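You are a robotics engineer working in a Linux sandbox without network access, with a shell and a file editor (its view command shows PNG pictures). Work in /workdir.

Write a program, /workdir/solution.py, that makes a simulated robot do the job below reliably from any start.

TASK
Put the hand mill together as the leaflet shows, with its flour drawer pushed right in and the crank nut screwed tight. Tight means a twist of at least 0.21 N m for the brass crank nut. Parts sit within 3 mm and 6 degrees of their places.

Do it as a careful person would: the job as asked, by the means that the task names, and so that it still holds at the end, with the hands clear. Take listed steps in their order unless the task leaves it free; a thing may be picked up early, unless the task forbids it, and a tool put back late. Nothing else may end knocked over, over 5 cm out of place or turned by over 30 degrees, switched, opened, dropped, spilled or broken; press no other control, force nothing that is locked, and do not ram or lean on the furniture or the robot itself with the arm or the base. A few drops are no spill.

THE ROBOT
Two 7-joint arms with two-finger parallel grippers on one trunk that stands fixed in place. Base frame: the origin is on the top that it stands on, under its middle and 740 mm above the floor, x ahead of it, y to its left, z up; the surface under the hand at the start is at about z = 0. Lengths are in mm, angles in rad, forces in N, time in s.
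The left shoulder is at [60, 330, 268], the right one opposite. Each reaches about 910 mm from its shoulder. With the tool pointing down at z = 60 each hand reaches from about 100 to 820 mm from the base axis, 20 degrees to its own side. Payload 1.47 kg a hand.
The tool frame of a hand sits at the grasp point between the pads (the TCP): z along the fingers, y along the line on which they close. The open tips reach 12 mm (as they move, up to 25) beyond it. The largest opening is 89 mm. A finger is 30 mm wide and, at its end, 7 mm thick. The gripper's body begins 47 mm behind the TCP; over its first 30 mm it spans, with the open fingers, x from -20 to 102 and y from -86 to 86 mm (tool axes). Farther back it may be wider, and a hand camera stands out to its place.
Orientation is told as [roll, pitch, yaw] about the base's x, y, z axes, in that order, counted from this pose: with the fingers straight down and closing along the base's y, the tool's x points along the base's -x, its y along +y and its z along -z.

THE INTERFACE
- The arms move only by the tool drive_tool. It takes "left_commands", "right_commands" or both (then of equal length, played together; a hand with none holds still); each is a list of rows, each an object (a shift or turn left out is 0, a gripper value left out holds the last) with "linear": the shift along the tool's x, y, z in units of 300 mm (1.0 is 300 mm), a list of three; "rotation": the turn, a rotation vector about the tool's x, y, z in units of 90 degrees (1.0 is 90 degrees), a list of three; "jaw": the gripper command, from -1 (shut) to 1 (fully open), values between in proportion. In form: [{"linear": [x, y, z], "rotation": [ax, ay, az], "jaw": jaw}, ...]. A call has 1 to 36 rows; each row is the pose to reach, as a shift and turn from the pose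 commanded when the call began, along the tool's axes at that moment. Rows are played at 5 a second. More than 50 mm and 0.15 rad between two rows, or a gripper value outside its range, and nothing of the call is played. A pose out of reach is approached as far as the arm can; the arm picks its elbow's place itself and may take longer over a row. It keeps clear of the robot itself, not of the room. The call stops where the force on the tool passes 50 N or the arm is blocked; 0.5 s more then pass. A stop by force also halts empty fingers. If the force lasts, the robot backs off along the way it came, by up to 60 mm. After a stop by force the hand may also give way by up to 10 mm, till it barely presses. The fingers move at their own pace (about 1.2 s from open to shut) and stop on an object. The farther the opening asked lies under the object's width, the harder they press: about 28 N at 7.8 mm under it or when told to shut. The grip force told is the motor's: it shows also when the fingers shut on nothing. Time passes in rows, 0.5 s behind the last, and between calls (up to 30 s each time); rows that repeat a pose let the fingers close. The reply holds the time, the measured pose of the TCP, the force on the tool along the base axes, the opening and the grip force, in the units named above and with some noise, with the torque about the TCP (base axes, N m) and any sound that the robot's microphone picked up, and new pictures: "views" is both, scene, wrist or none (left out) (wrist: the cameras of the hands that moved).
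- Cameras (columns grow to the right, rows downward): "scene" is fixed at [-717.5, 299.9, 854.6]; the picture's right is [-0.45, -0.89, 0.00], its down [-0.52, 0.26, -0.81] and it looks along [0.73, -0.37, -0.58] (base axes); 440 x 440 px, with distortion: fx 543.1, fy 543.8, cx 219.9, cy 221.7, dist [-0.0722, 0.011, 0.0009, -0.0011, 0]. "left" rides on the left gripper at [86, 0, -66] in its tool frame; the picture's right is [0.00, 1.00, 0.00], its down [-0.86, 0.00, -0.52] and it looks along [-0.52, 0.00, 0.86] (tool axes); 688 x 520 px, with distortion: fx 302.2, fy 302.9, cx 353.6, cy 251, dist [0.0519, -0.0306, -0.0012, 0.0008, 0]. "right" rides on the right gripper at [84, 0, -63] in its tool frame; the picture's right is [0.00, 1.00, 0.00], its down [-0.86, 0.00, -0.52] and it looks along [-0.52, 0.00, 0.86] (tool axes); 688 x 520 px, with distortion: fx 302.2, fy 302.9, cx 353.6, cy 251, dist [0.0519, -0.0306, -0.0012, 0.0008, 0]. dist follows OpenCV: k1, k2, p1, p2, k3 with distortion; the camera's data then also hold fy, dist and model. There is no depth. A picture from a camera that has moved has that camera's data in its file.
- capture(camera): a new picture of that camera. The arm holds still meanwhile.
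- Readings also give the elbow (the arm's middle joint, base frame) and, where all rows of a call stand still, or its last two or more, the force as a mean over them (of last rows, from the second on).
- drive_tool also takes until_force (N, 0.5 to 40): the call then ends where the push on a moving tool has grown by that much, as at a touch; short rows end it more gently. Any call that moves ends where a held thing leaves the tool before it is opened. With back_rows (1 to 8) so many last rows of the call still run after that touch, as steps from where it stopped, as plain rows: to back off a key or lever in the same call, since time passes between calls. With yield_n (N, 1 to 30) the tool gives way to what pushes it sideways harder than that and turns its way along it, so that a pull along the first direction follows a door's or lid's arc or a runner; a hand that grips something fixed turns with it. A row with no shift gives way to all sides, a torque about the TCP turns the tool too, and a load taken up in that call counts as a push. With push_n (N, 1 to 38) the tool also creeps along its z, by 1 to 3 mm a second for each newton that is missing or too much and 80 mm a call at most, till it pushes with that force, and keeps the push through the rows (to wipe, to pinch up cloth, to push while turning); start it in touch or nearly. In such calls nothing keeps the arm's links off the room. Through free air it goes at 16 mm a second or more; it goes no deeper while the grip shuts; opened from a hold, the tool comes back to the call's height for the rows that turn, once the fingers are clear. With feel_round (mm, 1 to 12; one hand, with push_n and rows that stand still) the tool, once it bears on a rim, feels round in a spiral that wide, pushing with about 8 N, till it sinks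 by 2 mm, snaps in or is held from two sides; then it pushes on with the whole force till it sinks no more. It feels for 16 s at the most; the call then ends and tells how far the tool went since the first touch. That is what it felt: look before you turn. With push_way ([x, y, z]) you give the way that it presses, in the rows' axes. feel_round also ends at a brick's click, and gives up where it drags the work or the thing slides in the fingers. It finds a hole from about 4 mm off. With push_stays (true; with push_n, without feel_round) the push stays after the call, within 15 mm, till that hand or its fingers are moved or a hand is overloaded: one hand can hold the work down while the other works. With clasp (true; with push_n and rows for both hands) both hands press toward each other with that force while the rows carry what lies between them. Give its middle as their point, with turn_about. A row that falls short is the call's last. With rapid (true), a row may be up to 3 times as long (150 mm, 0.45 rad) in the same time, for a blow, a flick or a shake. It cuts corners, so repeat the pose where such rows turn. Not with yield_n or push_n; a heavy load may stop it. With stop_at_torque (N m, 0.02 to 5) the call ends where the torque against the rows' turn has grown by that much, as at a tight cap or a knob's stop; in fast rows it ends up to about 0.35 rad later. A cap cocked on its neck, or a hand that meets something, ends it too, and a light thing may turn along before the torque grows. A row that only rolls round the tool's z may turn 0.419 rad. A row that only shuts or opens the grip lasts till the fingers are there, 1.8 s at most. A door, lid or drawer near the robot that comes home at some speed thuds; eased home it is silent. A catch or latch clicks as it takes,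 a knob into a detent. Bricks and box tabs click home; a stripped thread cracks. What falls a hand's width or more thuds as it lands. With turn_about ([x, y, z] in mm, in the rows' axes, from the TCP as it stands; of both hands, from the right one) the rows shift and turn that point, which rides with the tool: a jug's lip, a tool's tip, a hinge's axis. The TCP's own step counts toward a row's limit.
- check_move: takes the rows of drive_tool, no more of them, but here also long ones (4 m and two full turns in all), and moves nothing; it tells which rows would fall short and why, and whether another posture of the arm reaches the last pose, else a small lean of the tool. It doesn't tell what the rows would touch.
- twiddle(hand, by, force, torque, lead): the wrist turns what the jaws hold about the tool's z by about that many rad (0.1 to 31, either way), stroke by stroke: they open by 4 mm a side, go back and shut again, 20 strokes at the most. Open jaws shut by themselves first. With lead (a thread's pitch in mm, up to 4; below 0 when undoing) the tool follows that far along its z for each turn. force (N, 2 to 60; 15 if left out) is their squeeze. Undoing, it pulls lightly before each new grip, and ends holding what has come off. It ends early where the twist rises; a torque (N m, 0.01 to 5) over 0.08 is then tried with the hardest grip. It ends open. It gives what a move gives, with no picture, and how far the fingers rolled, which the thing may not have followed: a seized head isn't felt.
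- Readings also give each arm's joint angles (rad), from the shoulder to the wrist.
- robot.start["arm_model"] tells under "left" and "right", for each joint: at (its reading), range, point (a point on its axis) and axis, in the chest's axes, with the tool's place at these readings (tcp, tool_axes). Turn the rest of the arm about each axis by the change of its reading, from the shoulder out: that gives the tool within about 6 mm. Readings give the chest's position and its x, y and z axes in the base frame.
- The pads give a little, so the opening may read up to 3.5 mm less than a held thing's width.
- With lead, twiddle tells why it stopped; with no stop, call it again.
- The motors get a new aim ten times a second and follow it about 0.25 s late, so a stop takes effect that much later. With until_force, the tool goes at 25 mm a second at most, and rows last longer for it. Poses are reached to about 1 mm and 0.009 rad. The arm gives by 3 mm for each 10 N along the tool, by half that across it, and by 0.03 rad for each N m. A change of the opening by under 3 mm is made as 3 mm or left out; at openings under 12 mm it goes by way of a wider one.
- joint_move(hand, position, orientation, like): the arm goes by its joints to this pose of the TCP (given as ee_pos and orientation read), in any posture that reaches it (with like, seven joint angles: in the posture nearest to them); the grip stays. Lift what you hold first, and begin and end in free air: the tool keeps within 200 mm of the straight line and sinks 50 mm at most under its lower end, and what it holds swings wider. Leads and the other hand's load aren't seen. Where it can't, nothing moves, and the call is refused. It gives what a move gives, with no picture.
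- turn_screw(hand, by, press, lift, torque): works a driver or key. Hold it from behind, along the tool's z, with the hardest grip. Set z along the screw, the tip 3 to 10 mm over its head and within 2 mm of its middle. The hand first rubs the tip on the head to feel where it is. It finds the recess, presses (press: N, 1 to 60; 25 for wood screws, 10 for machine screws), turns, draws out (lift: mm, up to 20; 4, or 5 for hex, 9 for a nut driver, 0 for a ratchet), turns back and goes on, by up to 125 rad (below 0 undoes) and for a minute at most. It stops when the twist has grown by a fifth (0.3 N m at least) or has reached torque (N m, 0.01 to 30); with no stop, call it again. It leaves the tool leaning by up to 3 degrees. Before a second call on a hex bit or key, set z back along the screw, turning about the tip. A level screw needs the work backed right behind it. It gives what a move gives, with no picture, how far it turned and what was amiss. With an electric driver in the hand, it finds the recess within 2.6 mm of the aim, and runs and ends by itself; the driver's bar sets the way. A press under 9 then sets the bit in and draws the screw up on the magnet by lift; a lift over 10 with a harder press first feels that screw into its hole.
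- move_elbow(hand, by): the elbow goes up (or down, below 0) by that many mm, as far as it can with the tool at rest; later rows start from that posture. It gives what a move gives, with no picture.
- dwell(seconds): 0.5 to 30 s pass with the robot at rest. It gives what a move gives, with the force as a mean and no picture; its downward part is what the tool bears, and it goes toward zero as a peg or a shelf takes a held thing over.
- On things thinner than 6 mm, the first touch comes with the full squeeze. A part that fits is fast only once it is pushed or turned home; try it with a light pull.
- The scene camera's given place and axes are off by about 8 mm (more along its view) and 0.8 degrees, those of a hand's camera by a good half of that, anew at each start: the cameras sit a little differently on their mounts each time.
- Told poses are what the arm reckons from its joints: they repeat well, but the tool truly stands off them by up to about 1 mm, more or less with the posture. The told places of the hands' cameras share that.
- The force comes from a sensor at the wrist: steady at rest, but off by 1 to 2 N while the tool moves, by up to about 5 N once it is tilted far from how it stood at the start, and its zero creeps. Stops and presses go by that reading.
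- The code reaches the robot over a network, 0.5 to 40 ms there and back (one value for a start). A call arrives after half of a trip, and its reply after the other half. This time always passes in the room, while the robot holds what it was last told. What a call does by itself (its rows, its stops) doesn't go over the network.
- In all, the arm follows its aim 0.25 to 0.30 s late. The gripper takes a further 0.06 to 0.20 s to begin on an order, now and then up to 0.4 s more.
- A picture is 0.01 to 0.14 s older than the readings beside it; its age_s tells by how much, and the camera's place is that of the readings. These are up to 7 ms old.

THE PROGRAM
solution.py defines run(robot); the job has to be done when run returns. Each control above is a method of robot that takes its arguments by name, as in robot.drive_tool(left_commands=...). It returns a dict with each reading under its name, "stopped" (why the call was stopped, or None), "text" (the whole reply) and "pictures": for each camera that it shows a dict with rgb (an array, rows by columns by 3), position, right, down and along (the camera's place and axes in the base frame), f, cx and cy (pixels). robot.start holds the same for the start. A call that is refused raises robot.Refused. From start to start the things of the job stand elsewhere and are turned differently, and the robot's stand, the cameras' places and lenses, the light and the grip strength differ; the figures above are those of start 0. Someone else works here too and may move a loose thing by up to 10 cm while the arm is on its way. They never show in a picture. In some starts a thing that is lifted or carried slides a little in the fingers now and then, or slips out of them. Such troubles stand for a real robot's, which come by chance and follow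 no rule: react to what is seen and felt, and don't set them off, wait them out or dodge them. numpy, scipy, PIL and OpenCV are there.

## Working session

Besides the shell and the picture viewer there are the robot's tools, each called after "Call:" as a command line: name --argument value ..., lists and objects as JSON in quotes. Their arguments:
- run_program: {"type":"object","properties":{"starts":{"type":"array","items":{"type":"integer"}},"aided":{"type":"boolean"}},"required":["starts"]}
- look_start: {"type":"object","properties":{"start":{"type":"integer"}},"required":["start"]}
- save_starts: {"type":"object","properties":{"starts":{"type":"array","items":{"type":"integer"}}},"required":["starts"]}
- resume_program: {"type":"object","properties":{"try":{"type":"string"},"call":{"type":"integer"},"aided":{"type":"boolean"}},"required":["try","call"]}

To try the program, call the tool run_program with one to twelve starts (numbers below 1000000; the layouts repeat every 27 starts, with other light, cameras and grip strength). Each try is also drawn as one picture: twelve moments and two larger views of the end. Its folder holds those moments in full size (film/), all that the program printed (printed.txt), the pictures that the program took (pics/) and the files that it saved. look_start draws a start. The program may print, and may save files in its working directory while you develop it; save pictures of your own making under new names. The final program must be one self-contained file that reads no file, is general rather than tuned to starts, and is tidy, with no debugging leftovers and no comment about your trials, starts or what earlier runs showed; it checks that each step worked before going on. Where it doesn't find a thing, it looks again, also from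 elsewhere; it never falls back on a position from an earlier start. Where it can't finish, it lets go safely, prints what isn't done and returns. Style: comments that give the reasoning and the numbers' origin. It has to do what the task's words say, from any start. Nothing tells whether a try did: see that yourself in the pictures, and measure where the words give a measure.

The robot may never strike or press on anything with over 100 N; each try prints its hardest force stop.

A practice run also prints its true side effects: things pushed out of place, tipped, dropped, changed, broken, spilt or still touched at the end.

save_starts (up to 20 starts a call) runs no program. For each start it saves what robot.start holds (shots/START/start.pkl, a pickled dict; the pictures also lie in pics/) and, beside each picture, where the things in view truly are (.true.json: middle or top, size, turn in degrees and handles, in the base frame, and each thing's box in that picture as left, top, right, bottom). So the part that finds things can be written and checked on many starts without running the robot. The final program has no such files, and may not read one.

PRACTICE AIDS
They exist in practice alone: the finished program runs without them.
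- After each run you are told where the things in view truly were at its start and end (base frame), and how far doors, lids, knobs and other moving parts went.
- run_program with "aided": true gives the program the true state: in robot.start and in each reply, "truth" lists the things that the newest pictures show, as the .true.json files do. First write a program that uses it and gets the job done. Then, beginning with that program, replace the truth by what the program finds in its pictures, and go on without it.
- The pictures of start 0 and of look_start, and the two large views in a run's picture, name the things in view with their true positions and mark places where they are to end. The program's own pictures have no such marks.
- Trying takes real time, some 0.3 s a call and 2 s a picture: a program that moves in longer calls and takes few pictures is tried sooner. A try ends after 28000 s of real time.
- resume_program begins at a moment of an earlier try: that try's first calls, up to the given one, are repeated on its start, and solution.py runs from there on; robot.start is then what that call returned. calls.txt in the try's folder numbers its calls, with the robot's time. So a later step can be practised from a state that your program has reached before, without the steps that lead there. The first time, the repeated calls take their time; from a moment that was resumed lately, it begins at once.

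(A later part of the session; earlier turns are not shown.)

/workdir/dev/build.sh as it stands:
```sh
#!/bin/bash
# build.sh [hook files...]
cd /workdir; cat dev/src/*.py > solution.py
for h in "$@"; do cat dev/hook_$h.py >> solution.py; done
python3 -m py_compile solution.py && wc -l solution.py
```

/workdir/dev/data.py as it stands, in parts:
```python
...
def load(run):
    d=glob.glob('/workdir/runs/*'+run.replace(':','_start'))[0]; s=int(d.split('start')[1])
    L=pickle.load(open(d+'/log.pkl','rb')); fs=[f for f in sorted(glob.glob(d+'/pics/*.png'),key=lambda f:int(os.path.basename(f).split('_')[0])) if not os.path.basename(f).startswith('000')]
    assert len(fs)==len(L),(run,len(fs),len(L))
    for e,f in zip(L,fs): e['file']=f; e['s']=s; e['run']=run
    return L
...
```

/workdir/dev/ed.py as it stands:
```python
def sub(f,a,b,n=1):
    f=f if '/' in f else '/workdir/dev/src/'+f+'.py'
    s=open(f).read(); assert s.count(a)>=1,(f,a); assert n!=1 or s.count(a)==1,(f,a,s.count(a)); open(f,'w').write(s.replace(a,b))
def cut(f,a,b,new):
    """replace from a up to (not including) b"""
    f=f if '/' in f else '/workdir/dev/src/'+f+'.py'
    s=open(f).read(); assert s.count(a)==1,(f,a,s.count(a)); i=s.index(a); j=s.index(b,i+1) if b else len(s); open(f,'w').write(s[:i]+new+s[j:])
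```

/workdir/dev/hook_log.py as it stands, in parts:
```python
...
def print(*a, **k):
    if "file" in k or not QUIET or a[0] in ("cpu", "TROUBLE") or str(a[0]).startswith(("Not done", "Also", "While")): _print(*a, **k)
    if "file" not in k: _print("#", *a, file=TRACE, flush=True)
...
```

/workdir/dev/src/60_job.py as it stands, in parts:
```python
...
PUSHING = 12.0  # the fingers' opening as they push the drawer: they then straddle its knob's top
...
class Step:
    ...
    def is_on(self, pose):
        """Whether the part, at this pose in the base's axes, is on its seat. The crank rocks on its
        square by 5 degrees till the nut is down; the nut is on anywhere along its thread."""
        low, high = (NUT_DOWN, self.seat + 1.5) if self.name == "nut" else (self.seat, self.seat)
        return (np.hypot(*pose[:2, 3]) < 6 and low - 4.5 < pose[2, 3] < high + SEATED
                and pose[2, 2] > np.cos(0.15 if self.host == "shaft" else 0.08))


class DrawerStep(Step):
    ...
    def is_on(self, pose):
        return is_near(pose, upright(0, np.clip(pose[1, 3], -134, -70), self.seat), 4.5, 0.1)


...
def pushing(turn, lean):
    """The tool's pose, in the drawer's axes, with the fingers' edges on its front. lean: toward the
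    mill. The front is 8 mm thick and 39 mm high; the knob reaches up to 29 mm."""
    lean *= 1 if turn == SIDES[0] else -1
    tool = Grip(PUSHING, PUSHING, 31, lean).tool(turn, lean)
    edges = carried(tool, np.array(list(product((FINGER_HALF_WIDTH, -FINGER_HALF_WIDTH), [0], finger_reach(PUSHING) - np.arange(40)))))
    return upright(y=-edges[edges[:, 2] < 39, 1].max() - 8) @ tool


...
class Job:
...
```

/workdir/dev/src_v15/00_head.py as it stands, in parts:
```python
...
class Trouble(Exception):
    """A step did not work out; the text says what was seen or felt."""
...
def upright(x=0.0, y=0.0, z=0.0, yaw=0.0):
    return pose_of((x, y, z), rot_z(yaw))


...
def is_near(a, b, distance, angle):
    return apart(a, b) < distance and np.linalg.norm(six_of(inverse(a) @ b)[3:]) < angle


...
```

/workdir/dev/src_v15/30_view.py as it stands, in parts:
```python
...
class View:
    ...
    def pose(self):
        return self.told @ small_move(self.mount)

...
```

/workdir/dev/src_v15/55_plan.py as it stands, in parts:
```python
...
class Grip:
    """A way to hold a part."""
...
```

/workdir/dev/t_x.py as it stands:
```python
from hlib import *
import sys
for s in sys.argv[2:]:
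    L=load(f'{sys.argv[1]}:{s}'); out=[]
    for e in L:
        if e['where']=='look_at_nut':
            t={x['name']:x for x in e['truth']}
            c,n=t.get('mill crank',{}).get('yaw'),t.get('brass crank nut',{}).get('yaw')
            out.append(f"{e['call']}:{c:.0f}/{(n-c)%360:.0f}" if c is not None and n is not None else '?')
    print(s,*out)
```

View /workdir/runs/058_start150/film.png

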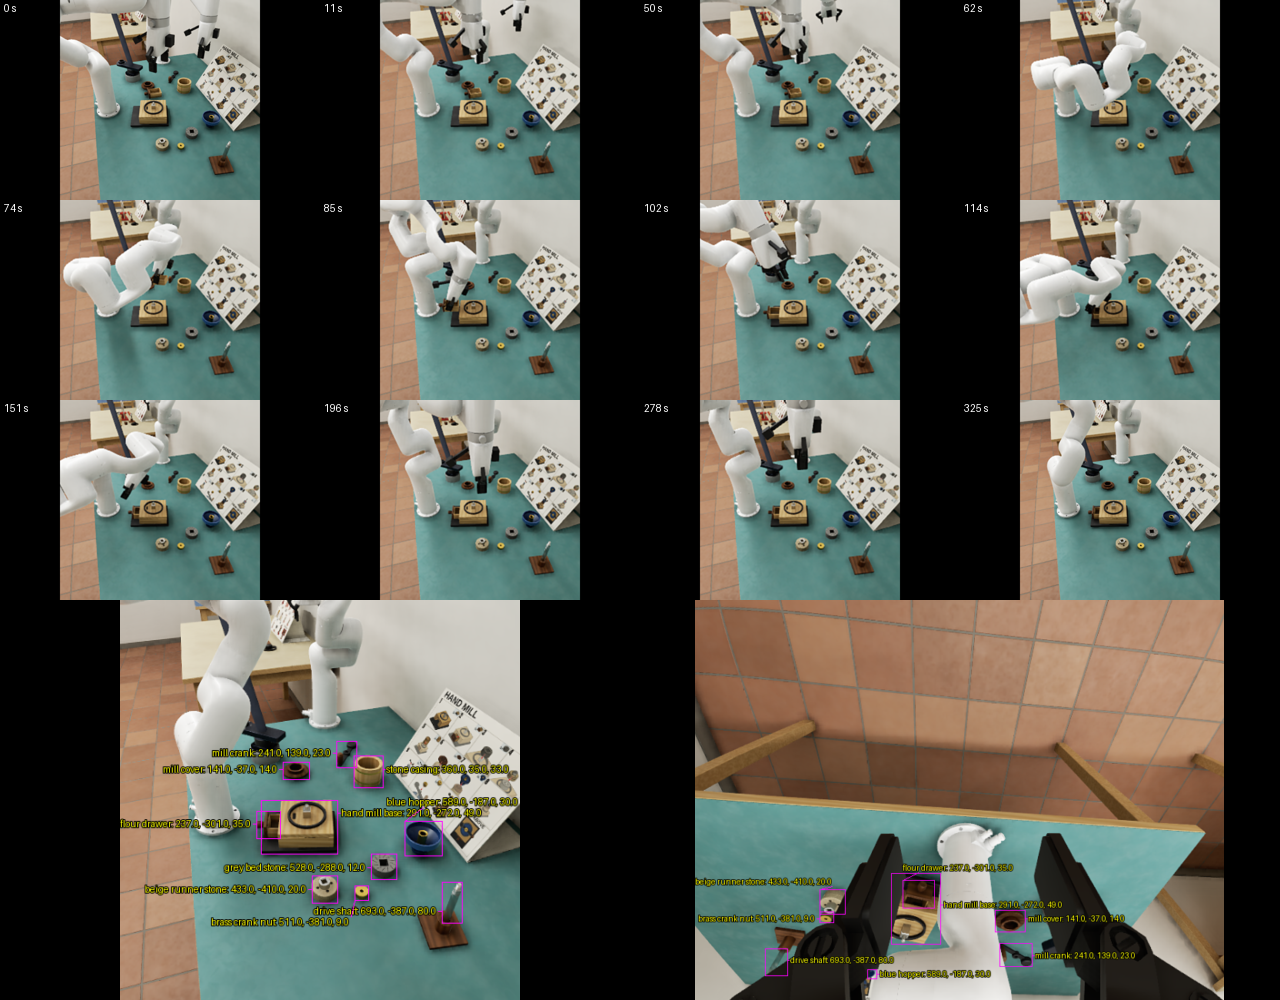

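```bash
cd /workdir; grep -n "def fit_drawer" -B42 -A52 dev/src/60_job.py; grep -n "class DrawerStep" -A28 dev/src/60_job.py
```

```text
425-            # drifted away from that edge; going on that way drags it free, and a push levels it.
426-            arm.press(between(arm.aim, pose_of(3 * np.sign(drift) * along_pads) @ arm.aim, 0.4, 1), 4)
427-            arm.press([arm.aim] * 10, 8, yield_n=2)
428-
429-    def lower_home(self, arm, step):
430-        """Brings the held part to its seat; where it catches, lifts it and takes aim anew."""
431-        turned, felt = self.bring_to_mill(arm, step), np.eye(4)
432-        for attempt in range(4):
433-            above, home = self.take_aim(arm, step, turned)
434-            aimed = (home @ arm.load.in_hand)[:2, 3]
435-            arm.go(felt @ above)
436-            arm.straight(felt @ raised(home, step.entry - step.seat + 4), 4, until_force=TOUCH)
437-            # On the rim, a second look comes before feeling round.
438-            last, short = np.inf if attempt else step.entry - step.seat, self.lower(arm, step)
439-            while SEATED < short < last - 2:
440-                # A sweep of 45 degrees either way finds any square; the base's would not turn along after.
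441-                self.coax(arm, step, short, 0.8 if attempt and step.host != "base" else 0.12)
442-                last, short = short, self.lower(arm, step)
443-            # Deep in its bush the shaft stands by itself, and can be measured and taken anew.
444-            if short <= SEATED or (attempt and arm.load is self.shaft and short < 50):
445-                return
446-            # The camera may be 2 mm off each time; a part that has entered tells where the axis is.
447-            felt = upright(*(self.room.place_of(arm.load)[:2] - aimed).clip(-3, 3) * (not step.is_on_rim(short)))
448-            arm.go(raised(arm.aim, above[2, 3] - arm.aim[2, 3]), 6)
449-        raise Trouble(f"the {step.name} does not go in")
450-
451-    def fit_part(self, arm, step):
452-        thing = arm.load
453-        self.lower_home(arm, step)
454-        if step.name == "nut":
455-            arm.unload()
456-            self.spin_nut(arm, step.seat - NUT_DOWN)
457-            return
458-        self.let_go(arm, step.way(np.eye(4))[0][2, 3] - step.seat)
459-        view = arm.look()
460-        self.measure_mill(view)
461-        thing.pose = upright(*thing.pose[:2, 3], self.mill.pose[2, 3] + step.seat, yaw_of(thing.pose))
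462-        rocks = 0.06 if step.name == "crank" else 1e-3
463-        deviations = [2, 2, 0.3 if thing is self.shaft else 3, rocks, rocks, 0.1]
464-        if not self.room.measure([view], thing, [moves(3, 3, step=1)], deviations, least=GLIMPSED):
465-            raise Trouble(f"the {step.name} is not seen on its seat", thing)
466-
467:    def fit_drawer(self, arm, step):
468-        above, on_apron, inside = self.take_aim(arm, step, self.bring_to_mill(arm, step))
469-        arm.go(above)
470-        arm.go(raised(on_apron, 6), 8)
471-        arm.straight(raised(on_apron, -3), 0.8, until_force=3)
472-        height = arm.tool[2, 3] + 0.7 - on_apron[2, 3]
473-        # The slot leaves the drawer about as much room as the camera may be off by.
474-        for aside, up in ((0, 0), (1.2, 0), (-1.2, 0), (0, 1), (0, -0.8)):
475-            nudge = pose_of(self.mill.pose[:3, :3] @ [aside, 0, height + up])
476-            arm.go(nudge @ on_apron)
477-            if arm.straight(nudge @ inside, CREEP, until_force=TOUCH):
478-                self.let_go(arm, 60)
479-                return
480-            arm.go(nudge @ on_apron, 4)
481-        raise Trouble("the drawer caught on its slot")
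482-
483-    def go_to_push(self, drawer):
484-        """Tells the arm and its way. Where the robot's own body stands close before the mill, the
485-        hand begins leaning further over the mill and straightens up as it pushes."""
486-        start, end = (inverse(self.mill.pose) @ drawer.pose)[1, 3] - 6, DrawerStep.HOME[1, 3] - 3
487-        options = []
488-        for further, arm, lean, turn in product((0, 0.4), self.room.arms, (0, 0.2, -0.2, 0.4, -0.4), SIDES):
489-            stations = (start, 70, lean + further), (start, 15, lean + further), (max(start, end - 9), 15, lean), (end, 15, lean)
490-            way = [self.mill.pose @ upright(0, y, z) @ pushing(turn, each) for y, z, each in stations]
491-            plan = self.planner.clearance(arm, PUSHING, skip=["drawer"]).best_posture(way)
492-            if plan:
493-                cost = plan[0] + 3 * abs(lean) + 10 * further + 0.5 * joint_distance(arm.q, plan[1])
494-                options.append((cost, arm, plan[1], way))
495-        for _, arm, posture, way in sorted(options, key=first):
496-            self.room.make_way_for(arm)
497-            arm.grip(PUSHING)
498-            if arm.try_travel(posture):
499-                return arm, way
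500-        raise Trouble("no hand can push the drawer")
501-
502-    def push_drawer(self, drawer):
503-        arm, way = self.go_to_push(drawer)
504-        before = self.mill.pose
505-        self.measure_mill(arm.look())
506-        way = [self.mill.pose @ inverse(before) @ pose for pose in way]
507-        arm.go(way[0])
508-        if not arm.straight(way[1], 4, until_force=TOUCH):
509-            raise Trouble("the fingers met something in front of the drawer", drawer)
510-        inward = self.mill.pose[:3, 1]
511-        if arm.straight(way[2], 2 * CREEP, until_force=TOUCH):
512-            arm.straight(pose_of(10 * inward) @ way[3], CREEP, until_force=TOUCH)
513-        stopped_at, end = arm.tool, inverse(self.mill.pose) @ way[3]
514-        arm.go(pose_of(-6 * inward) @ arm.aim)
515-        arm.go(raised(arm.aim, 55))
516-        view = arm.look()
517-        self.measure_mill(view)
518-        beyond = (inverse(self.mill.pose) @ stopped_at - end)[1, 3] - 3
519-        home = self.mill.pose @ DrawerStep.HOME
46:class DrawerStep(Step):
47-    HOME = upright(0, -70.2, 15)
48-
49-    def way(self, host):
50-        """It is set on the apron, 3 mm short of the slot, and taken in as far as the fingers allow."""
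51-        return [upright(0, -143, 65), upright(0, -143, self.seat), upright(0, -126, self.seat)]
52-
53-    def is_on(self, pose):
54-        return is_near(pose, upright(0, np.clip(pose[1, 3], -134, -70), self.seat), 4.5, 0.1)
55-
56-
57-STEPS = [
58-    DrawerStep("drawer", [Grip(56, 70, tips, 0.4, (0, y), SIDES) for tips, y in ((8, 19), (8, 29), (14, 19))], "base", 15, 15, 1),
59-    Step("bed stone", [Grip(58, 74, 10, 0.4)], "base", 62, 98, 4, 22),
60-    Step("runner stone", [Grip(58, 74, 3, 0.6)], "base", 86, 98),
61-    Step("casing", [Grip(84, OPEN, 32, 0.4)], "base", 62, 126),
62-    Step("cover", [Grip(54, 70, 16, 0.2)], "casing", 121, 128),
63-    Step("hopper", [Grip(22.4, 32, 38, 0.4)], "cover", 134, 148),
64-    Step("shaft", [Grip(14.2, 34, 100, 0.6)], "runner stone", 110, 194, 4, 16),
65-    Step("crank", [Grip(25, 40, 1.5, 0.2, turns=ENDS)], "shaft", 228, 254, 4, 11),
66-    Step("nut", [Grip(29.5, 44, 3, 0.0)], "shaft", 247, 254)]
67-ON_NUT = STEPS[-1].grips[0]
68-
69-# Further grips, good enough for moving a part on the table.
70-SPARE_GRIPS = {
71-    "drawer": [Grip(4, 26, 10, 0.4, (x, 36), SIDES) for x in (26, -26)] + [Grip(4, 26, 10, 0.4, (0, 68), ENDS)],
72-    "cover": [Grip(84, OPEN, 2, 0.6)],
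73-    "crank": [Grip(22, 40, 16, 0.6, (70, 0)), Grip(35, 50, 1.5, 0.6, (-55, 0), ENDS)],
74-    "nut": [Grip(29.5, 44, 2, 0.6)]}
```

```bash
cd /workdir; grep -n "^53 " runs/058_start150/trace.txt; grep -n "stopped in row" runs/05[08]_*/trace.txt | grep push_drawer | cut -c1-330; grep -h "push_drawer<advance" runs/04[0-9]_*/trace.txt | grep "stopped" | sed 's/.*stopped in/stopped in/' | cut -c1-100 | sed 's/row [0-9]*/row N/' | sort | uniq -c; sed -n 519,532p dev/src/60_job.py; grep -n "def is_on" -A6 dev/src/60_job.py | head -12; grep -n "PERCHED =" dev/src/*.py; cd dev; python3 t_x.py 058 151
```

```text
57:53 t=114.0 r play<straight<push_drawer<advance 19 {'until_force': 5.0} aim [ 222.7 -308.1   74.3] off [19.6 -0.2  8.9] [  2. 178.   1.] F [-0.4 -0.2 -0.3] M [ 0.01 -0.01 -0.01] w 12.4 stopped in row 12 (right hand): touch 
runs/050_start144/trace.txt:51:47 t=106.6 l play<straight<push_drawer<advance 16 {'until_force': 5.0} aim [ 347.4 -203.6   69.7] off [6.1 0.2 0.6] [4. 2. 1.] F [0.8 1.2 0.1] M [-0.06  0.02 -0.01] w 12.2 stopped in row 16 (left hand): touch 
runs/050_start145/trace.txt:59:55 t=113.8 r play<straight<push_drawer<advance 16 {'until_force': 5.0} aim [454.1 -52.8  70.3] off [-5.6  0.3  0. ] [-0. -7.  1.] F [0.8 0.7 0.2] M [0.   0.01 0.03] w 12.6 stopped in row 15 (right hand): touch 
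runs/050_start146/trace.txt:63:59 t=117.7 l play<straight<push_drawer<advance 16 {'until_force': 5.0} aim [253.6  -2.4  70.5] off [-6.8 -0.4  0.1] [-0. -1.  0.] F [-0.2  0.5  0.4] M [0.   0.02 0.01] w 12.0 stopped in row 14 (left hand): touch 
runs/050_start147/trace.txt:139:140 t=245.2 l play<straight<push_drawer<advance 16 {'until_force': 5.0} aim [323.5   1.1  69.7] off [-6.  -0.1  0.6] [ 0. -6. -1.] F [-0.4  0.8  0. ] M [-0.05  0.    0.  ] w 11.5 stopped in row 15 (left hand): touch 
runs/050_start148/trace.txt:148:143 t=251.4 l play<straight<push_drawer<advance 16 {'until_force': 5.0} aim [ 270.9 -202.1   75.1] off [6.7 0.4 2. ] [-2.  5.  1.] F [-0.8 -1.   1. ] M [ 0.05 -0.01 -0.02] w 12.0 stopped in row 15 (left hand): touch 
runs/050_start149/trace.txt:63:59 t=125.1 l play<straight<push_drawer<advance 16 {'until_force': 5.0} aim [  24.2 -133.9   73.1] off [ 5.6 -0.   0.5] [-2.  3. -3.] F [-1.5 -0.3  0.5] M [ 0.03 -0.04 -0.02] w 12.5 stopped in row 16 (left hand): touch 
runs/058_start150/trace.txt:57:53 t=114.0 r play<straight<push_drawer<advance 19 {'until_force': 5.0} aim [ 222.7 -308.1   74.3] off [19.6 -0.2  8.9] [  2. 178.   1.] F [-0.4 -0.2 -0.3] M [ 0.01 -0.01 -0.01] w 12.4 stopped in row 12 (right hand): touch 
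runs/058_start151/trace.txt:52:48 t=99.0 r play<straight<push_drawer<advance 16 {'until_force': 5.0} aim [193.6 -60.6  70.8] off [ 7.   0.2 -0.2] [ 0.  5. -2.] F [-0.5  0.9  0.4] M [ 0.03 -0.03  0.01] w 11.6 stopped in row 13 (right hand): touch 
     15 stopped in row N (left hand): touch 
     19 stopped in row N (right hand): touch 
        home = self.mill.pose @ DrawerStep.HOME
        drawer.pose = home @ upright(y=min(beyond, 0))
        seen = self.room.measure([view], drawer, deviations=[1, 3, 1, 0.005, 0.005, 0.01])
        # Either measure may be 2 mm off; a drawer that keeps stopping that near is at its stop.
        doubt = 1.5 + 0.7 * self.near_misses
        self.near_misses += abs(beyond) < 8
        if not (abs(beyond - 1) < 1.5 + doubt or (seen and apart(drawer.pose, home) < doubt)):
            raise Trouble("the drawer is not right in", None if seen else drawer)
        drawer.pose = home

    # --- The nut -----------------------------------------------------------------------------

    def look_at_nut(self, arm, wrist):
        """Measures nut and crank from above, with the last joint at this angle. Tells how far
34:    def is_on_rim(self, short):
35-        """For a part that has stopped so far over its seat."""
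36-        return short > self.entry - self.seat - 2
37-
38:    def is_on(self, pose):
39-        """Whether the part, at this pose in the base's axes, is on its seat. The crank rocks on its
40-        square by 5 degrees till the nut is down; the nut is on anywhere along its thread."""
41-        low, high = (NUT_DOWN, self.seat + 1.5) if self.name == "nut" else (self.seat, self.seat)
42-        return (np.hypot(*pose[:2, 3]) < 6 and low - 4.5 < pose[2, 3] < high + SEATED
43-                and pose[2, 2] > np.cos(0.15 if self.host == "shaft" else 0.08))
44-
--
dev/src/32_fit.py:20:PERCHED = [3, 3, 3, 0.05, 0.05, 0.05]  # for a part that rests on the mill, but is not home
151 283:142/63 285:142/63 293:123/62 301:123/62 337:100/22 375:98/337 402:98/337 404:98/337 412:-91/337 414:-91/337 422:-160/336
```

```bash
cd /workdir; grep -n "twist_nut\|wrench_nut" runs/058_start151/trace.txt | sed 's/.*t=\([0-9.]*\) . \([a-z_<]*\).*M \(\[[^]]*\]\) w \([0-9.]*\)/\1 \2 \3 \4/' | cut -c1-110 | awk '{printf "%s | ", $0} NR%2==0 {print ""}' | sed 's/play<//g; s/<_tighten2//g; s/<tighten//g; s/<finish_nut//g; s/<advance//g'; tail -5 runs/058_start151/trace.txt | cut -c1-150
```

```text
646.8 straight<on_nut<twist_nut [ 0.05 -0.04  0.01] 44.1   | 648.1 grip<close_on_nut<twist_nut [ 0.03 -0.02  0.02] 29.6   | 
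649.1 twist_nut [0.02 0.   0.06] 29.6   | 650.1 twist_nut [ 0.02 -0.01  0.05] 29.6   | 
651.1 twist_nut [ 0.01 -0.02  0.05] 29.6   | 652.0 twist_nut [ 0.01 -0.05  0.05] 29.6   | 
653.0 twist_nut [ 0.05 -0.04  0.04] 29.6   | 654.0 twist_nut [ 0.08 -0.05  0.05] 29.6   | 
655.0 twist_nut [ 0.02 -0.02  0.05] 29.6   | 656.0 twist_nut [ 0.04 -0.07  0.04] 29.6   | 
656.9 twist_nut [ 0.06 -0.14  0.04] 29.6   | 657.9 twist_nut [ 0.02 -0.12  0.02] 29.3   | 
658.9 twist_nut [ 0.02 -0.06  0.07] 29.3   | 659.9 twist_nut [ 0.05 -0.01  0.07] 29.3   | 
660.9 twist_nut [ 0.07 -0.03  0.07] 29.3   | 661.9 twist_nut [ 0.09 -0.05  0.07] 29.3   | 
662.8 twist_nut [ 0.03 -0.03  0.08] 29.3   | 663.8 twist_nut [ 0.05 -0.06  0.08] 29.3   | 
664.8 twist_nut [ 0.02 -0.05  0.09] 29.3   | 665.8 twist_nut [ 0.05 -0.03  0.07] 29.3   | 
666.8 twist_nut [ 0.06 -0.03  0.1 ] 29.3   | 667.7 twist_nut [ 0.05 -0.01  0.1 ] 29.3   | 
668.7 twist_nut [ 0.04 -0.03  0.11] 29.3   | 669.7 twist_nut [ 0.04 -0.03  0.11] 29.3   | 
670.7 twist_nut [ 0.   -0.01  0.12] 29.3   | 671.6 twist_nut [ 0.01 -0.06  0.13] 29.3   | 
672.6 twist_nut [ 0.05 -0.07  0.12] 29.3   | 673.6 twist_nut [ 0.03 -0.06  0.13] 29.3   | 
674.6 twist_nut [0.15 0.   0.14] 29.3   | 675.5 twist_nut [-0.02  0.01  0.27] 28.9   | 
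676.5 twist_nut [-0.01  0.02  0.25] 28.9   | 677.7 grip<off_nut<twist_nut [ 0.   -0.01  0.  ] 44.5   | 
684.6 straight<on_nut<wrench_nut [-0.02 -0.08  0.02] 44.5   | 685.4 roll<wrench_nut [ 0.06 -0.02  0.01] 44.5   | 
686.8 grip<close_on_nut<wrench_nut [-0.01 -0.06  0.01] 29.3   | 687.8 roll<wrench_nut [0.05 0.07 0.19] 29.6   | 
689.0 grip<wrench_nut [ 0.   -0.02  0.01] 43.5   | 690.0 roll<wrench_nut [ 0.04 -0.02  0.01] 43.5   | 
691.3 grip<close_on_nut<wrench_nut [0.07 0.   0.01] 28.9   | 692.3 roll<wrench_nut [ 0.   -0.02  0.36] 29.6   | 
694.8 grip<wrench_nut [ 0.06 -0.03  0.  ] 44.5   | 695.7 roll<wrench_nut [ 0.05 -0.04  0.01] 44.5   | 
697.1 grip<close_on_nut<wrench_nut [ 0.05 -0.06  0.04] 29.3   | 698.3 roll<wrench_nut [ 0.06 -0.1   0.17] 30.0   | 
699.5 grip<wrench_nut [ 0.04 -0.03  0.01] 44.1   | 700.6 roll<wrench_nut [ 0.04 -0.01  0.  ] 44.1   | 
702.0 grip<close_on_nut<wrench_nut [ 0.05 -0.04  0.  ] 30.0   | 703.1 roll<wrench_nut [-0.01  0.02  0.23] 28.9   | 
704.3 grip<wrench_nut [ 0.08 -0.09  0.01] 44.5   | 705.3 roll<wrench_nut [ 0.05 -0.02  0.  ] 44.5   | 
706.6 grip<close_on_nut<wrench_nut [0.11 0.   0.  ] 29.3   | 707.6 roll<wrench_nut [0.06 0.01 0.3 ] 29.6   | 
709.4 grip<wrench_nut [0.08 0.01 0.01] 43.5   | 710.6 roll<wrench_nut [0.11 0.03 0.01] 43.5   | 
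712.0 grip<close_on_nut<wrench_nut [0.08 0.01 0.03] 29.6   | 713.0 roll<wrench_nut [ 0.03 -0.04  0.07] 29.6   | 
714.2 grip<wrench_nut [ 0.06 -0.03  0.  ] 43.5   | 715.3 roll<wrench_nut [ 0.06 -0.02  0.  ] 43.5   | 
716.7 grip<close_on_nut<wrench_nut [ 0.08 -0.09  0.  ] 29.6   | 717.7 roll<wrench_nut [ 0.03 -0.05  0.37] 29.3   | 
719.7 grip<wrench_nut [ 0.11 -0.02  0.01] 44.5   | 720.9 roll<wrench_nut [ 0.06 -0.05  0.01] 44.5   | 
722.6 grip<close_on_nut<wrench_nut [ 0.04 -0.04  0.02] 28.9   | 723.6 roll<wrench_nut [ 0.07 -0.05  0.22] 30.0   | 
724.8 grip<wrench_nut [ 0.09 -0.07  0.01] 44.1   | 725.6 grip<off_nut<wrench_nut [ 0.06 -0.06  0.  ] 44.1   | 
732.0 straight<on_nut<twist_nut [ 0.09 -0.06  0.01] 44.1   | 733.6 grip<close_on_nut<twist_nut [ 0.06 -0.08  0.  ] 29.6   | 
734.5 twist_nut [ 0.1  -0.1   0.17] 29.6   | 735.5 twist_nut [ 0.1  -0.11  0.3 ] 29.6   | 
736.5 twist_nut [0.16 0.   0.32] 29.6   | 737.5 twist_nut [0.15 0.04 0.3 ] 29.6   | 
738.5 twist_nut [0.1  0.02 0.29] 30.0   | 739.5 twist_nut [ 0.09 -0.04  0.28] 30.0   | 
740.4 twist_nut [ 0.05 -0.11  0.23] 30.0   | 742.2 twist_nut [ 0.05 -0.08  0.16] 30.0   | 
743.2 twist_nut [ 0.09 -0.13  0.12] 29.6   | 744.2 twist_nut [ 0.1  -0.07  0.02] 29.6   | 
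745.2 twist_nut [ 0.07 -0.12  0.1 ] 29.3   | 746.1 twist_nut [ 0.09 -0.13  0.18] 29.3   | 
747.1 twist_nut [ 0.14 -0.02  0.3 ] 29.3   | 748.1 twist_nut [ 0.05 -0.12  0.38] 29.3   | 
749.1 twist_nut [ 0.05 -0.12  0.37] 29.3   | 752.3 grip<off_nut<twist_nut [ 0.06 -0.06  0.  ] 44.1   | 
424 t=800.5 r leg<leg<leg<<genexpr> 0  aim [ 262.3 -500.4  330.7] off [-0.1  0.4 -0.2] [ 1. -1. -1.] F [-0.1 -0.5  0.2] M [ 0.07 -0.03  0.01] w 44.5  
425 t=802.1 r leg<leg<leg<<genexpr> 0  aim [  83.6 -605.   334.5] off [-0.4  0.6  0.4] [ 1. -1.  3.] F [-0.1 -0.6 -0.1] M [ 0.09 -0.02  0.01] w 44.5  
426 t=803.7 r leg<leg<leg<<genexpr> 0  aim [-126.3 -552.2  335. ] off [-0.3  0.4  0.2] [ 0.  2. -0.] F [-0.1 -0.3 -0.3] M [ 0.03 -0.02  0.01] w 44.5  
427 t=804.5 l leg<<genexpr><try_travel 0  aim [-126.3  552.2  335. ] off [ 0.1 -0.8  0.3] [ 2. -0. -2.] F [-0.3  1.1 -0.2] M [-0.16 -0.05  0.  ] w 0.0
# cpu 47 calls 427 pics 65 MB 390
```

```bash
cd /workdir; ls runs/058_start150/film runs/058_start150/pics | head -60; grep -n "def best_posture" -B32 -A36 dev/src/40_move.py; grep -n "^5[1-4] " runs/058_start150/calls.txt | cut -c1-900; cat dev/t_p4.py | head -40
```

```text
runs/058_start150/film:
00_0s.png
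01_11s.png
02_50s.png
03_62s.png
04_74s.png
05_85s.png
06_102s.png
07_114s.png
08_151s.png
09_196s.png
10_278s.png
11_325s.png

runs/058_start150/pics:
000_left.json
000_left.png
000_right.json
000_right.png
000_scene.json
000_scene.png
003_right.json
003_right.png
006_right.json
006_right.png
008_right.json
008_right.png
011_right.json
011_right.png
012_left.json
012_left.png
014_left.json
014_left.png
017_left.json
017_left.png
019_left.json
019_left.png
030_right.json
030_right.png
036_right.json
036_right.png
047_right.json
047_right.png
063_right.json
063_right.png
071_right.json
071_right.png
074_right.json
074_right.png
079_right.json
079_right.png
082_right.json
082_right.png
085_right.json
085_right.png
087_right.json
087_right.png
089_right.json
089_right.png
093_right.json
70-
71-    def surroundings(self, centres, which):
72-        """The chosen spheres' slacks toward each solid, the table, each wall and the other arm."""
73-        grown = self.grown[which, None]
74-        to_other = (cdist(centres.reshape(-1, 3), self.other) - self.other_radius).min(1)
75-        slacks = [self.solids.distance(centres) - self.allowance[which],
76-                  centres[..., 2:] - self.on_table[which, None],
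77-                  -(centres[..., :2] @ self.walls[:, :2].T + self.walls[:, 2]) - grown - 15,
78-                  to_other.reshape(len(centres), -1, 1) - grown - 8]
79-        return [each.min(1) for each in slacks]
80-
81-    def of_hand(self, tools):
82-        centres = np.array([carried(tool, self.hand[:, :3]) for tool in tools])
83-        return np.hstack(self.surroundings(centres, slice(len(LINKS), None))).min(1)
84-
85-    def is_among_things(self, tool):
86-        """Whether the hand or its load reaches into anything that stands in the room."""
87-        return self.surroundings(carried(tool, self.hand[None, :, :3]), slice(len(LINKS), None))[0].min() < -2
88-
89-    def slacks(self, q):
90-        """A row for each posture, with a column for each thing that the arm might touch."""
91-        centres, _ = self.arm.spheres(q, self.hand)
92-        slacks = self.surroundings(centres[:, self.moving], self.moving)
93-        for far, near, margin in self.own_pairs:
94-            gaps = np.linalg.norm(centres[:, far, None] - centres[:, None, near], axis=-1)
95-            gaps -= self.radius[far, None] + self.radius[near] + margin
96-            slacks.append(gaps.min((1, 2))[:, None])
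97-        return np.hstack(slacks)
98-
99-    def of_postures(self, q):
100-        return self.slacks(q).min(1)
101-
102:    def best_posture(self, tools):
103-        """(cost, posture) to begin with for going straight through the poses, or None.
104-
105-        In straight moves the arm changes its joints as little as it can, so each posture is
106-        followed by the nearest one at the next pose.
107-        """
108-        steps = [tools[0]]
109-        for goal in tools[1:]:
110-            steps += between(steps[-1], goal, 35, 0.3)
111-        if self.of_hand(steps).min() < 0:
112-            return None
113-        trail = []
114-        for tool in steps:
115-            options = self.arm.postures(tool)
116-            if not len(options):
117-                return None
118-            trail.append(options[cdist(trail[-1], options).argmin(1)] if trail else options)
119-        trail = np.stack(trail, 1)
120-        trail = trail[np.abs(np.diff(trail, axis=1)).max((1, 2), initial=0) < 0.45]
121-        cost = self.arm.strain(trail).max(1, initial=0)
122-        order = np.argsort(cost)
123-        for begin in range(0, len(order), 24):
124-            batch = order[begin:begin + 24:2]
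125-            slack = self.of_postures(trail[batch].reshape(-1, 7)).reshape(len(batch), -1).min(1)
126-            if slack.max() >= 0:
127-                total = np.where(slack >= 0, cost[batch] + 4 / (slack + 2).clip(2, 20), np.inf)
128-                return total.min(), trail[batch[total.argmin()], 0]
129-        return None
130-
131-
132-class Journey:
133-    """Finds postures between which an arm can go by its joints, from one posture to another."""
134-
135-    def __init__(self, clearance, start, goal, slack):
136-        self.clearance, self.arm, self.slack = clearance, clearance.arm, slack
137-        self.ends = np.array([start, goal])
138-        # An end that lies within one thing's margin is no excuse for entering another's.
51:51 107.8 s drive_tool
52:52 111.2 s drive_tool
53:53 114.0 s drive_tool
54:54 114.8 s drive_tool
from t_top import *
def setup(s):
    st=pickle.load(open(f'/workdir/shots/{s}/start.pkl','rb'))
    j=Job(FakeRobot(st)); TP=true_poses(lay[s])
    for n,p in TP.items(): j.things[n].pose=p
    if 'holder' not in TP and 'shaft' in TP: j.things['holder'].pose=raised(TP['shaft'],-8)
    for a in j.room.arms: j.room.choose_home(a)
    return j
def why(c,tools):
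    steps=[tools[0]]
    for g in tools[1:]: steps+=between(steps[-1],g,35,0.3)
    ce=np.array([carried(t,c.hand[:,:3]) for t in steps]); w=slice(len(LINKS),None)
    sl=c.solids.distance(ce)-c.allowance[w]; i=np.unravel_index(sl.argmin(),sl.shape)
    oth=(cdist(ce.reshape(-1,3),c.other)-c.other_radius).min(1).reshape(ce.shape[:2])-c.grown[w]-8
    n=[len(c.arm.postures(t)) for t in steps]
    return f'hand {c.of_hand(steps).min():.0f} solid {sl.min():.0f} step{i[0]} sph{c.hand[i[1]].round()} size{c.solids.size[i[2]].round()} other {oth.min():.0f} npost {min(n)}'
if __name__=='__main__':
  for s in map(int,sys.argv[1:]):
    j=setup(s); step=STEPS[0]; th=j.things['drawer']
    for arm in j.room.arms:
        pk=[]
        for y,lean,yaw in [(y,l,w) for y in (18,30) for w in (1,-1) for l in (0,0.2,-0.2,0.4,-0.4)]:
            g=upright(0,y,8+21.5+15*abs(lean),yaw*np.pi/2)@DOWN@pose_of(turn=rot_y(lean))
            way=[j.things['base'].pose@p for p in (upright(0,-143,60),upright(0,-143,15.5),upright(0,-90-y,15.5))]
            c=Clearance(arm,72,placed(inverse(g),th.solids),skip=['drawer'],load_skip=['base'],other_parked=True)
            tools=[p@g for p in way]; b=c.best_posture(tools); p=j.plan_pick(arm,step,g)
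            if b or y==30 and abs(lean)<0.3: print(s,arm.name,y,yaw,lean,'pick',p and round(p[0],1),'place',round(b[0],1) if b else why(c,tools))
```

```bash
cd /workdir/dev; cat hlib.py | head -40; cat > t_push.py <<'EOF'
from hlib import *
import sys
L=load('058:150')
e=[x for x in L if x['where']=='push_drawer']
for x in e: print(x['call'], x['q']['right'].round(2), x['tool'].round(2), x['poses']['base'].round(1), x['poses']['drawer'].round(1))
EOF
python3 t_push.py; sed -n 1,70p src/40_move.py; grep -n "def hand_spheres" -A28 src/10_kin.py; sed -n 1,60p src/22_mill.py
```

```text
from data import *
def room_of(T):
    R=Room.__new__(Room); R.things=T; R.arms=[]; return R
def tilt_deg(p): return round(np.degrees(np.arccos(np.clip(p[2,2],-1,1))))
def centre_of(th,pose): return carried(pose,-np.array([v[1] for v in TRUE_NAMES.values() if v[0]==th.name][0],float))
SEATS=(('drawer',None),('bed stone',62),('runner stone',86),('casing',62),('cover',121),('hopper',134),('shaft',110))
def things_at(e):
    T=mill_things(); base=T['base']; base.pose=e['poses']['base']
    for n,z in SEATS:
        if n not in e['poses']:
            th=T.pop(n); th.pose=base.pose@(DrawerStep.HOME if z is None else upright(z=z)); base.take_in(th)
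    for n in T: T[n].pose=e['poses'][n]
    return T
def true_of(e,n): return [t for k,t in e['all_truth'].items() if TRUE_NAMES.get(k,('',))[0]==n][0]
50 [ 1.68 -1.34 -1.34  2.65 -0.7   2.06 -2.31] [[  -0.62   -0.47   -0.63  184.  ]
 [  -0.33    0.88   -0.34 -328.7 ]
 [   0.72   -0.     -0.7   128.9 ]
 [   0.      0.      0.      1.  ]] [[   0.5    0.9   -0.   308.6]
 [  -0.9    0.5   -0.  -262.1]
 [   0.     0.     1.    -0.4]
 [   0.     0.     0.     1. ]] [[   0.5    0.9    0.   196.9]
 [  -0.9    0.5    0.  -322.2]
 [   0.    -0.     1.    15.2]
 [   0.     0.     0.     1. ]]
56 [ 1.56 -1.42 -1.18  2.74 -0.77  2.01 -2.36] [[  -0.74   -0.47   -0.47  197.9 ]
 [  -0.4     0.88   -0.25 -321.  ]
 [   0.54   -0.     -0.84  129.5 ]
 [   0.      0.      0.      1.  ]] [[   0.5    0.9   -0.   308.6]
 [  -0.9    0.5   -0.  -262.1]
 [   0.     0.     1.    -0.4]
 [   0.     0.     0.     1. ]] [[   0.5    0.9    0.   196.9]
 [  -0.9    0.5    0.  -322.2]
 [   0.    -0.     1.    15.2]
 [   0.     0.     0.     1. ]]


# ---------------------------------------------------------------------------------------------
# Keeping clear, and moving
# ---------------------------------------------------------------------------------------------
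OPEN = 88.8  # the largest opening
TRAVEL_SLACK = 15.0  # kept on top of all margins while an arm goes by its joints
CARRY_LEG = 90.0  # a move by the joints takes a second or so: a load then goes at 0.1 m/s
SWEEP = np.array([450, 450, 300, 350, 150, 200, 60.0])  # roughly, mm of arm moved per rad


def outline_points(solids, corners=None):
    """Points round the foot and the top of solids: enough to tell whether they would touch."""
    points = []
    for pose, (a, b, half_height, radius) in solids:
        if radius:
            angles = np.linspace(0, 2 * np.pi, corners or (10 if radius > 15 else 4), endpoint=False)
            rim = radius * np.c_[np.cos(angles), np.sin(angles)]
        else:
            rim = [(x, y) for x in np.linspace(-a, a, 2 + int(a / 12))
                   for y in np.linspace(-b, b, 2 + int(b / 12)) if abs(x) == a or abs(y) == b]
        points += [carried(pose, np.array([(x, y, z) for x, y in rim]))
                   for z in (-half_height, half_height)]
    return np.concatenate(points)


class Clearance:
    """Tells the slack of one arm: its least distance from anything, less the margin for it.

    The margins follow the models' accuracy: fingers and things are known to a millimetre or two,
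    the links' spheres to about 10 mm, the wall to about 15 mm.
    """

    def __init__(self, arm, opening, load=(), skip=(), load_skip=None, other_q=None):
        """load: solids that the hand holds, in tool axes. skip: things left out. load_skip: things
        that the load is meant to meet; given this, it may meet the table, too. other_q: postures
        of the other arm to keep clear of, instead of its present one."""
        self.arm = arm
        room = arm.room
        hand = hand_spheres(opening)
        points = outline_points(load) if load else np.zeros((0, 3))
        self.hand = np.r_[hand, np.c_[points, np.zeros(len(points))]]
        self.radius = np.r_[LINKS[:, 4], self.hand[:, 3]]
        self.grown = self.radius + np.select([self.radius > 40, self.radius > 10], [10, 3], 0.5)
        is_load = self.radius == 0
        self.on_table = np.where(is_load & (load_skip is not None), -np.inf, self.grown)
        solids = MAST + room.unknown
        margins, names = [6.0] * len(solids), [""] * len(solids)
        for name, thing in room.things.items():
            if name not in skip and thing.pose is not None and thing is not arm.load:
                solids += placed(room.pose_now(thing), thing.solids)
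                margins += [thing.margin] * len(thing.solids)
                names += [name] * len(thing.solids)
        self.solids = Solids(solids)
        self.allowance = (self.grown[:, None] + margins).astype(np.float32)
        self.allowance[np.ix_(is_load, np.isin(names, list(load_skip or ())))] = -np.inf
        other = room.other(arm)
        centres, radii = other.spheres(other.q if other_q is None else other_q, hand_spheres(other.opening))
        self.other = centres.reshape(-1, 3)
        # The robot itself stops the arms when their links' spheres are still 20 mm apart.
        self.other_radius = np.resize(radii + 14 * (radii > 40), len(self.other))
        self.walls = room.walls
        link = np.r_[LINKS[:, 0], np.full(len(self.hand), 6)]
        self.moving = np.arange(len(link)) >= 5  # the first five spheres are the fixed pedestal
        outer = (link == 6) & (self.radius != 7) & ~is_load  # the spheres inside the pads add nothing
        # The robot itself keeps the hand 22 mm off the pedestal and upper arm.
        self.own_pairs = [(np.flatnonzero(outer), np.flatnonzero(link <= 1), 24),
                          (np.flatnonzero(np.isin(link, (4, 5)) | is_load), np.flatnonzero(link <= 1), 8),
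                          (np.flatnonzero(outer | is_load), np.flatnonzero(np.isin(link, (2, 3))), 8)]

42:def hand_spheres(opening):
43-    """Fingers, knuckles, body, plug, cable box and camera as (x, y, z, radius) in tool axes."""
44-    tip, pad = finger_reach(opening), opening / 2
45-    half = [(x, pad + 3.5, tip - 4, 4) for x in (-11, -4, 4, 11)]
46-    half += [(x, pad + 6.5, tip - back, 7) for x in (-9, 0, 9) for back in (14, 27, 40)]
47-    half += [(0, pad + 14, tip - 58, 15), (0, pad + 30, tip - 77, 15), (0, pad / 2 + 40, -80, 14)]
48-    half += [(0, 12, -70, 23), (0, 34, -70, 23), (0, 24, -100, 30), (0, 18, -135, 35),
49-             (0, 42, -165, 14)]
50-    middle = [(87, 0, -71, 21), (92, 0, -88, 21), (68, 0, -103, 11), (48, 0, -119, 11),
51-              (-38, 0, -98, 22), (-38, 0, -114, 22)]
52-    return np.array(half + [(x, -y, z, r) for x, y, z, r in half] + middle, float)
53-
54-
55-class Build:
56-    """One arm's kinematics."""
57-
58-    def __init__(self, name, start):
59-        model = start["arm_model"][name]
60-        self.name = name
61-        self.shoulder = np.add(start["chest position"], model["point"][0])
62-        self.mirror = np.sign(model["axis"][0][2])
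63-        self.signs = np.array([self.mirror, 1] * 3 + [self.mirror])
64-        self.low, self.high = np.sort(np.array(model["range"]) * self.signs[:, None], axis=1).T
65-
66-    def frames(self, q):
67-        """Origins and axes of the seven links, the last one being the tool's."""
68-        axes, turn = [], np.eye(3)
69-        for joint in range(7):
70-            turn = turn @ (rot_y if joint % 2 else rot_z)(q[..., joint])


# The leaflet is an A3 sheet that leans at 60.6 degrees; this is the middle of its lower edge.
SHEET = pose_of((0, -96.5, 0), axis_turn(np.radians(60.6), 1, 2))


IN_HOLDER = upright(z=8)  # the shaft's pose in its holder


def mill_things():
    """The mill's parts and what else stands on the table, as measured in close-up pictures.

    Each has its origin at its foot, on the mill's axis; the drawer's lies at the foot of its
    front's inner face. The base's and the drawer's fronts look along -y, the crank's knob along x.
    """
    return {thing.name: thing for thing in [
        Thing("base",
              [(IRON, block(-75, 75, -115, 75, 0, 14)), (OAK, block(-65, 65, -70, 65, 14, 62)),
               (IRON, drum(49, 62, 70)), (HOLE, drum(42.4, 62, 71)),
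               (STEEL, block(-10, 10, -10, 10, 62, 84)), (STEEL, drum(5, 84, 98))],
              [rectangle(-74.6, 74.6, -114.6, 74.6, 13.2, FAR, 1),
               rectangle(-64.8, 64.8, -69.8, 64.8, 61, ANY, -1),
               circle(48.8, 69.4, FAR, 1), circle(48.9, 62.2, NEAR, 1), circle(-42.4, 67.4, FAR, 1)],
              margin=1.5),
        Thing("drawer",
              [(OAK, block(-28, 28, 0, 70, 0, 30)), (HOLE, block(-24, 24, 4, 66, 4, 31)),
               (WALNUT, block(-31, 31, -8, 0, 0, 39)), (WALNUT, block(-9.5, 9.5, -30, -8, 10, 29))],
              [rectangle(-27.9, 27.9, 0, 69.9, 30.2, FAR, -1, sides=(1, 2, 3)),
               rectangle(-27.5, 27.5, 0, 69.5, 0, NEAR, sides=(1, 2, 3)),
               rectangle(-24.2, 24.2, 3.9, 66, 30.5, FAR, -1, hole=True),
               rectangle(-30.7, 30.7, -7.8, -0.1, 38.6, FAR),
               line((-31, -7.5, 0), (31, -7.5, 0), (0, -1, 0), NEAR)]
              + [line((31 * side, -7, 0), (31 * side, -7, 39), (side, 0, 0), FAR) for side in (1, -1)]),
        Thing("bed stone", [(STONE, drum(29, 0, 24)), (HOLE, block(-10, 10, -10, 10, -1, 25))],
              [circle(28.9, 23.3), circle(28.9, 0, NEAR), square(-19.9, 23.8, ANY, -1)], symmetry=4),
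        Thing("runner stone", [(SAND, drum(29, 0, 24)), (STEEL, drum(12.3, 24, 40)), (HOLE, drum(7, -1, 41))],
              [circle(29, 22.9, ANY, -1), circle(28.9, 0, NEAR), circle(12.1, 39.5, ANY, -1),
               square(-14, 39.5, FAR, -1)]
              + [circle(-3.4, 23.3, ANY, -1, x, y) for x, y in ((16, 0), (0, 16), (-16, 0), (0, -16))], symmetry=4),
        Thing("casing", [(OAK, drum(42, 0, 66)), (HOLE, drum(33, -1, 67))],
              [circle(42, 65.5, ANY, -1), circle(-32.9, 63.9, FAR, -1), circle(41.7, 0, NEAR)], symmetry=0),
        Thing("cover",
              [(WALNUT, drum(31, 0, 7)), (WALNUT, drum(42, 7, 15)), (WALNUT, drum(27, 15, 27)),
               (HOLE, drum(19.6, -1, 28))],
              [circle(41.9, 14.3, FAR), circle(41.8, 6.9, NEAR), circle(26.7, 26.1, NEAR, -1),
               circle(-19.6, 25.3, ANY, -1)], symmetry=0),
        Thing("hopper",
              [(BLUE, drum(18, 0, 14)), (BLUE, drum(24, 14, 24)), (BLUE, drum(30, 24, 31)), (BLUE, drum(37, 31, 38)),
               (BLUE, drum(43.5, 38, 60)), (HOLE, drum(40, 42, 61)),
               (BRASS, drum(11.2, 42, 60)), (HOLE, drum(7.3, -1, 61))],
              [circle(43.6, 59.7, FAR), circle(43.7, 42.5, NEAR), circle(-40.5, 59.6, ANY, -1),
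               circle(11.4, 59.5, ANY, -1), circle(-9.2, 59.9, FAR, -1), circle(-7.3, 57.7, NEAR, -1)], symmetry=0),
        Thing("holder", [(WALNUT, block(-40, 40, -40, 40, 0, 8)), (WALNUT, drum(15, 8, 40)), (HOLE, drum(8, 8, 41))],
              [square(79.7, 7.1, FAR), square(80, 0.4, NEAR)], symmetry=4),
        Shaft("shaft", [(STEEL, block(-5, 5, -5, 5, 0, 18)), (STEEL, drum(7.2, 18, 119)),
                        (STEEL, block(-5, 5, -5, 5, 119, 129.5)), (STEEL, drum(3.2, 129.5, 144))],
              [circle(3, 143.4)], symmetry=4),
        Thing("crank",
              [(IRON, block(-55, 76, -8, 8, 0, 5)), (IRON, drum(12.5, 0, 12)), (IRON, drum(17.5, 0, 15, x=-55)),
               (WALNUT, drum(11, 5, 42, x=70)), (WALNUT, drum(8, 42, 46, x=70))],
```

View /workdir/runs/058_start150/film/07_114s.png

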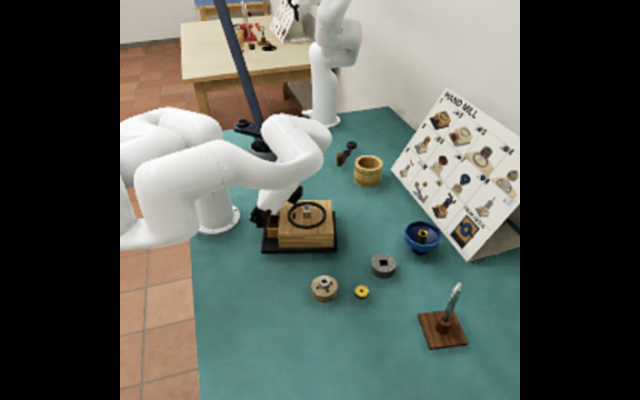

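```bash
cd /workdir/dev; cat > e.py <<'EOF'
from ed import *
sub('60_job','''    def is_on(self, pose):
        return is_near(pose, upright(0, np.clip(pose[1, 3], -134, -70), self.seat), 4.5, 0.1)
''','''    def is_on(self, pose):
        """Deep in the slot, too little of it shows for a close measure; but there it cannot be askew."""
        doubt = 2.5 if pose[1, 3] > -122 else 1
        return is_near(pose, upright(0, np.clip(pose[1, 3], -134, -70), self.seat), 4.5 * doubt, 0.1 * doubt)
''')
sub('60_job','product((0, 0.4), self.room.arms, (0, 0.2','product((0, 0.2, 0.4), self.room.arms, (0, 0.2')
sub('60_job','''the knob reaches up to 29 mm."""''','''the knob reaches up to 29 mm. At any lean the
    front's top is 8 mm along the fingers, or they would slide on it and lift it as they straighten."""''')
sub('60_job','Grip(PUSHING, PUSHING, 31, lean)','Grip(PUSHING, PUSHING, 39 - 8 * np.cos(lean), lean)')
EOF
python3 e.py; grep -n "class Grip" -A28 src/*.py | cut -d- -f3- | head -50; cat > hook_first.py <<'EOF'
_persist = Job.persist
def _persist2(self, step):
    if step.name != "drawer": raise Trouble("enough")
    _persist(self, step)
Job.persist = _persist2
EOF
./build.sh log first
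```

```text
src/55_plan.py:12:class Grip:
    """A way to hold a part."""

    def __init__(self, width, opening, tips, lean, at=(0, 0), turns=range(TURNS), frame=np.eye(4)):
        """width: what the fingers close on; opening: theirs as they come; tips: their height over
        the part's foot; lean: the most that the hand may lean; turns: in 16ths of a circle; frame:
        that in which all this counts, in the part's axes."""
        self.width, self.opening, self.tips = width, opening, tips
        self.lean, self.at, self.turns, self.frame = lean, at, turns, frame
        self.release = min(opening, width + 9)

    def tool(self, turn, lean):
        """The tool's pose in the part's axes. Leaning keeps the tips' lower corner at its height."""
        tips = upright(*self.at, self.tips + FINGER_HALF_WIDTH * abs(np.sin(lean)), 2 * np.pi * turn / TURNS)
        return self.frame @ tips @ DOWN @ pose_of(turn=rot_y(lean)) @ upright(z=-finger_reach(self.width))

    def leaves_clear(self, thing, lean, turn):
        """Whether the hand keeps off all of the part but what the fingers are meant to hold."""
        spheres, solids = hand_spheres(self.width), Solids(thing.solids)
        straight, leaning = (solids.distance(carried(self.tool(turn, each), spheres[:, :3])) - spheres[:, 3:]
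                             for each in (0, lean))
        finger = spheres[:, 3] < 15
        beside = straight[finger].min(0) > 2.5
        return leaning[~finger].min() > 4 and leaning[finger][:, beside].min(initial=9) > 2.5


Plan = namedtuple("Plan", "cost arm grip grasp posture")


3122 solution.py
```

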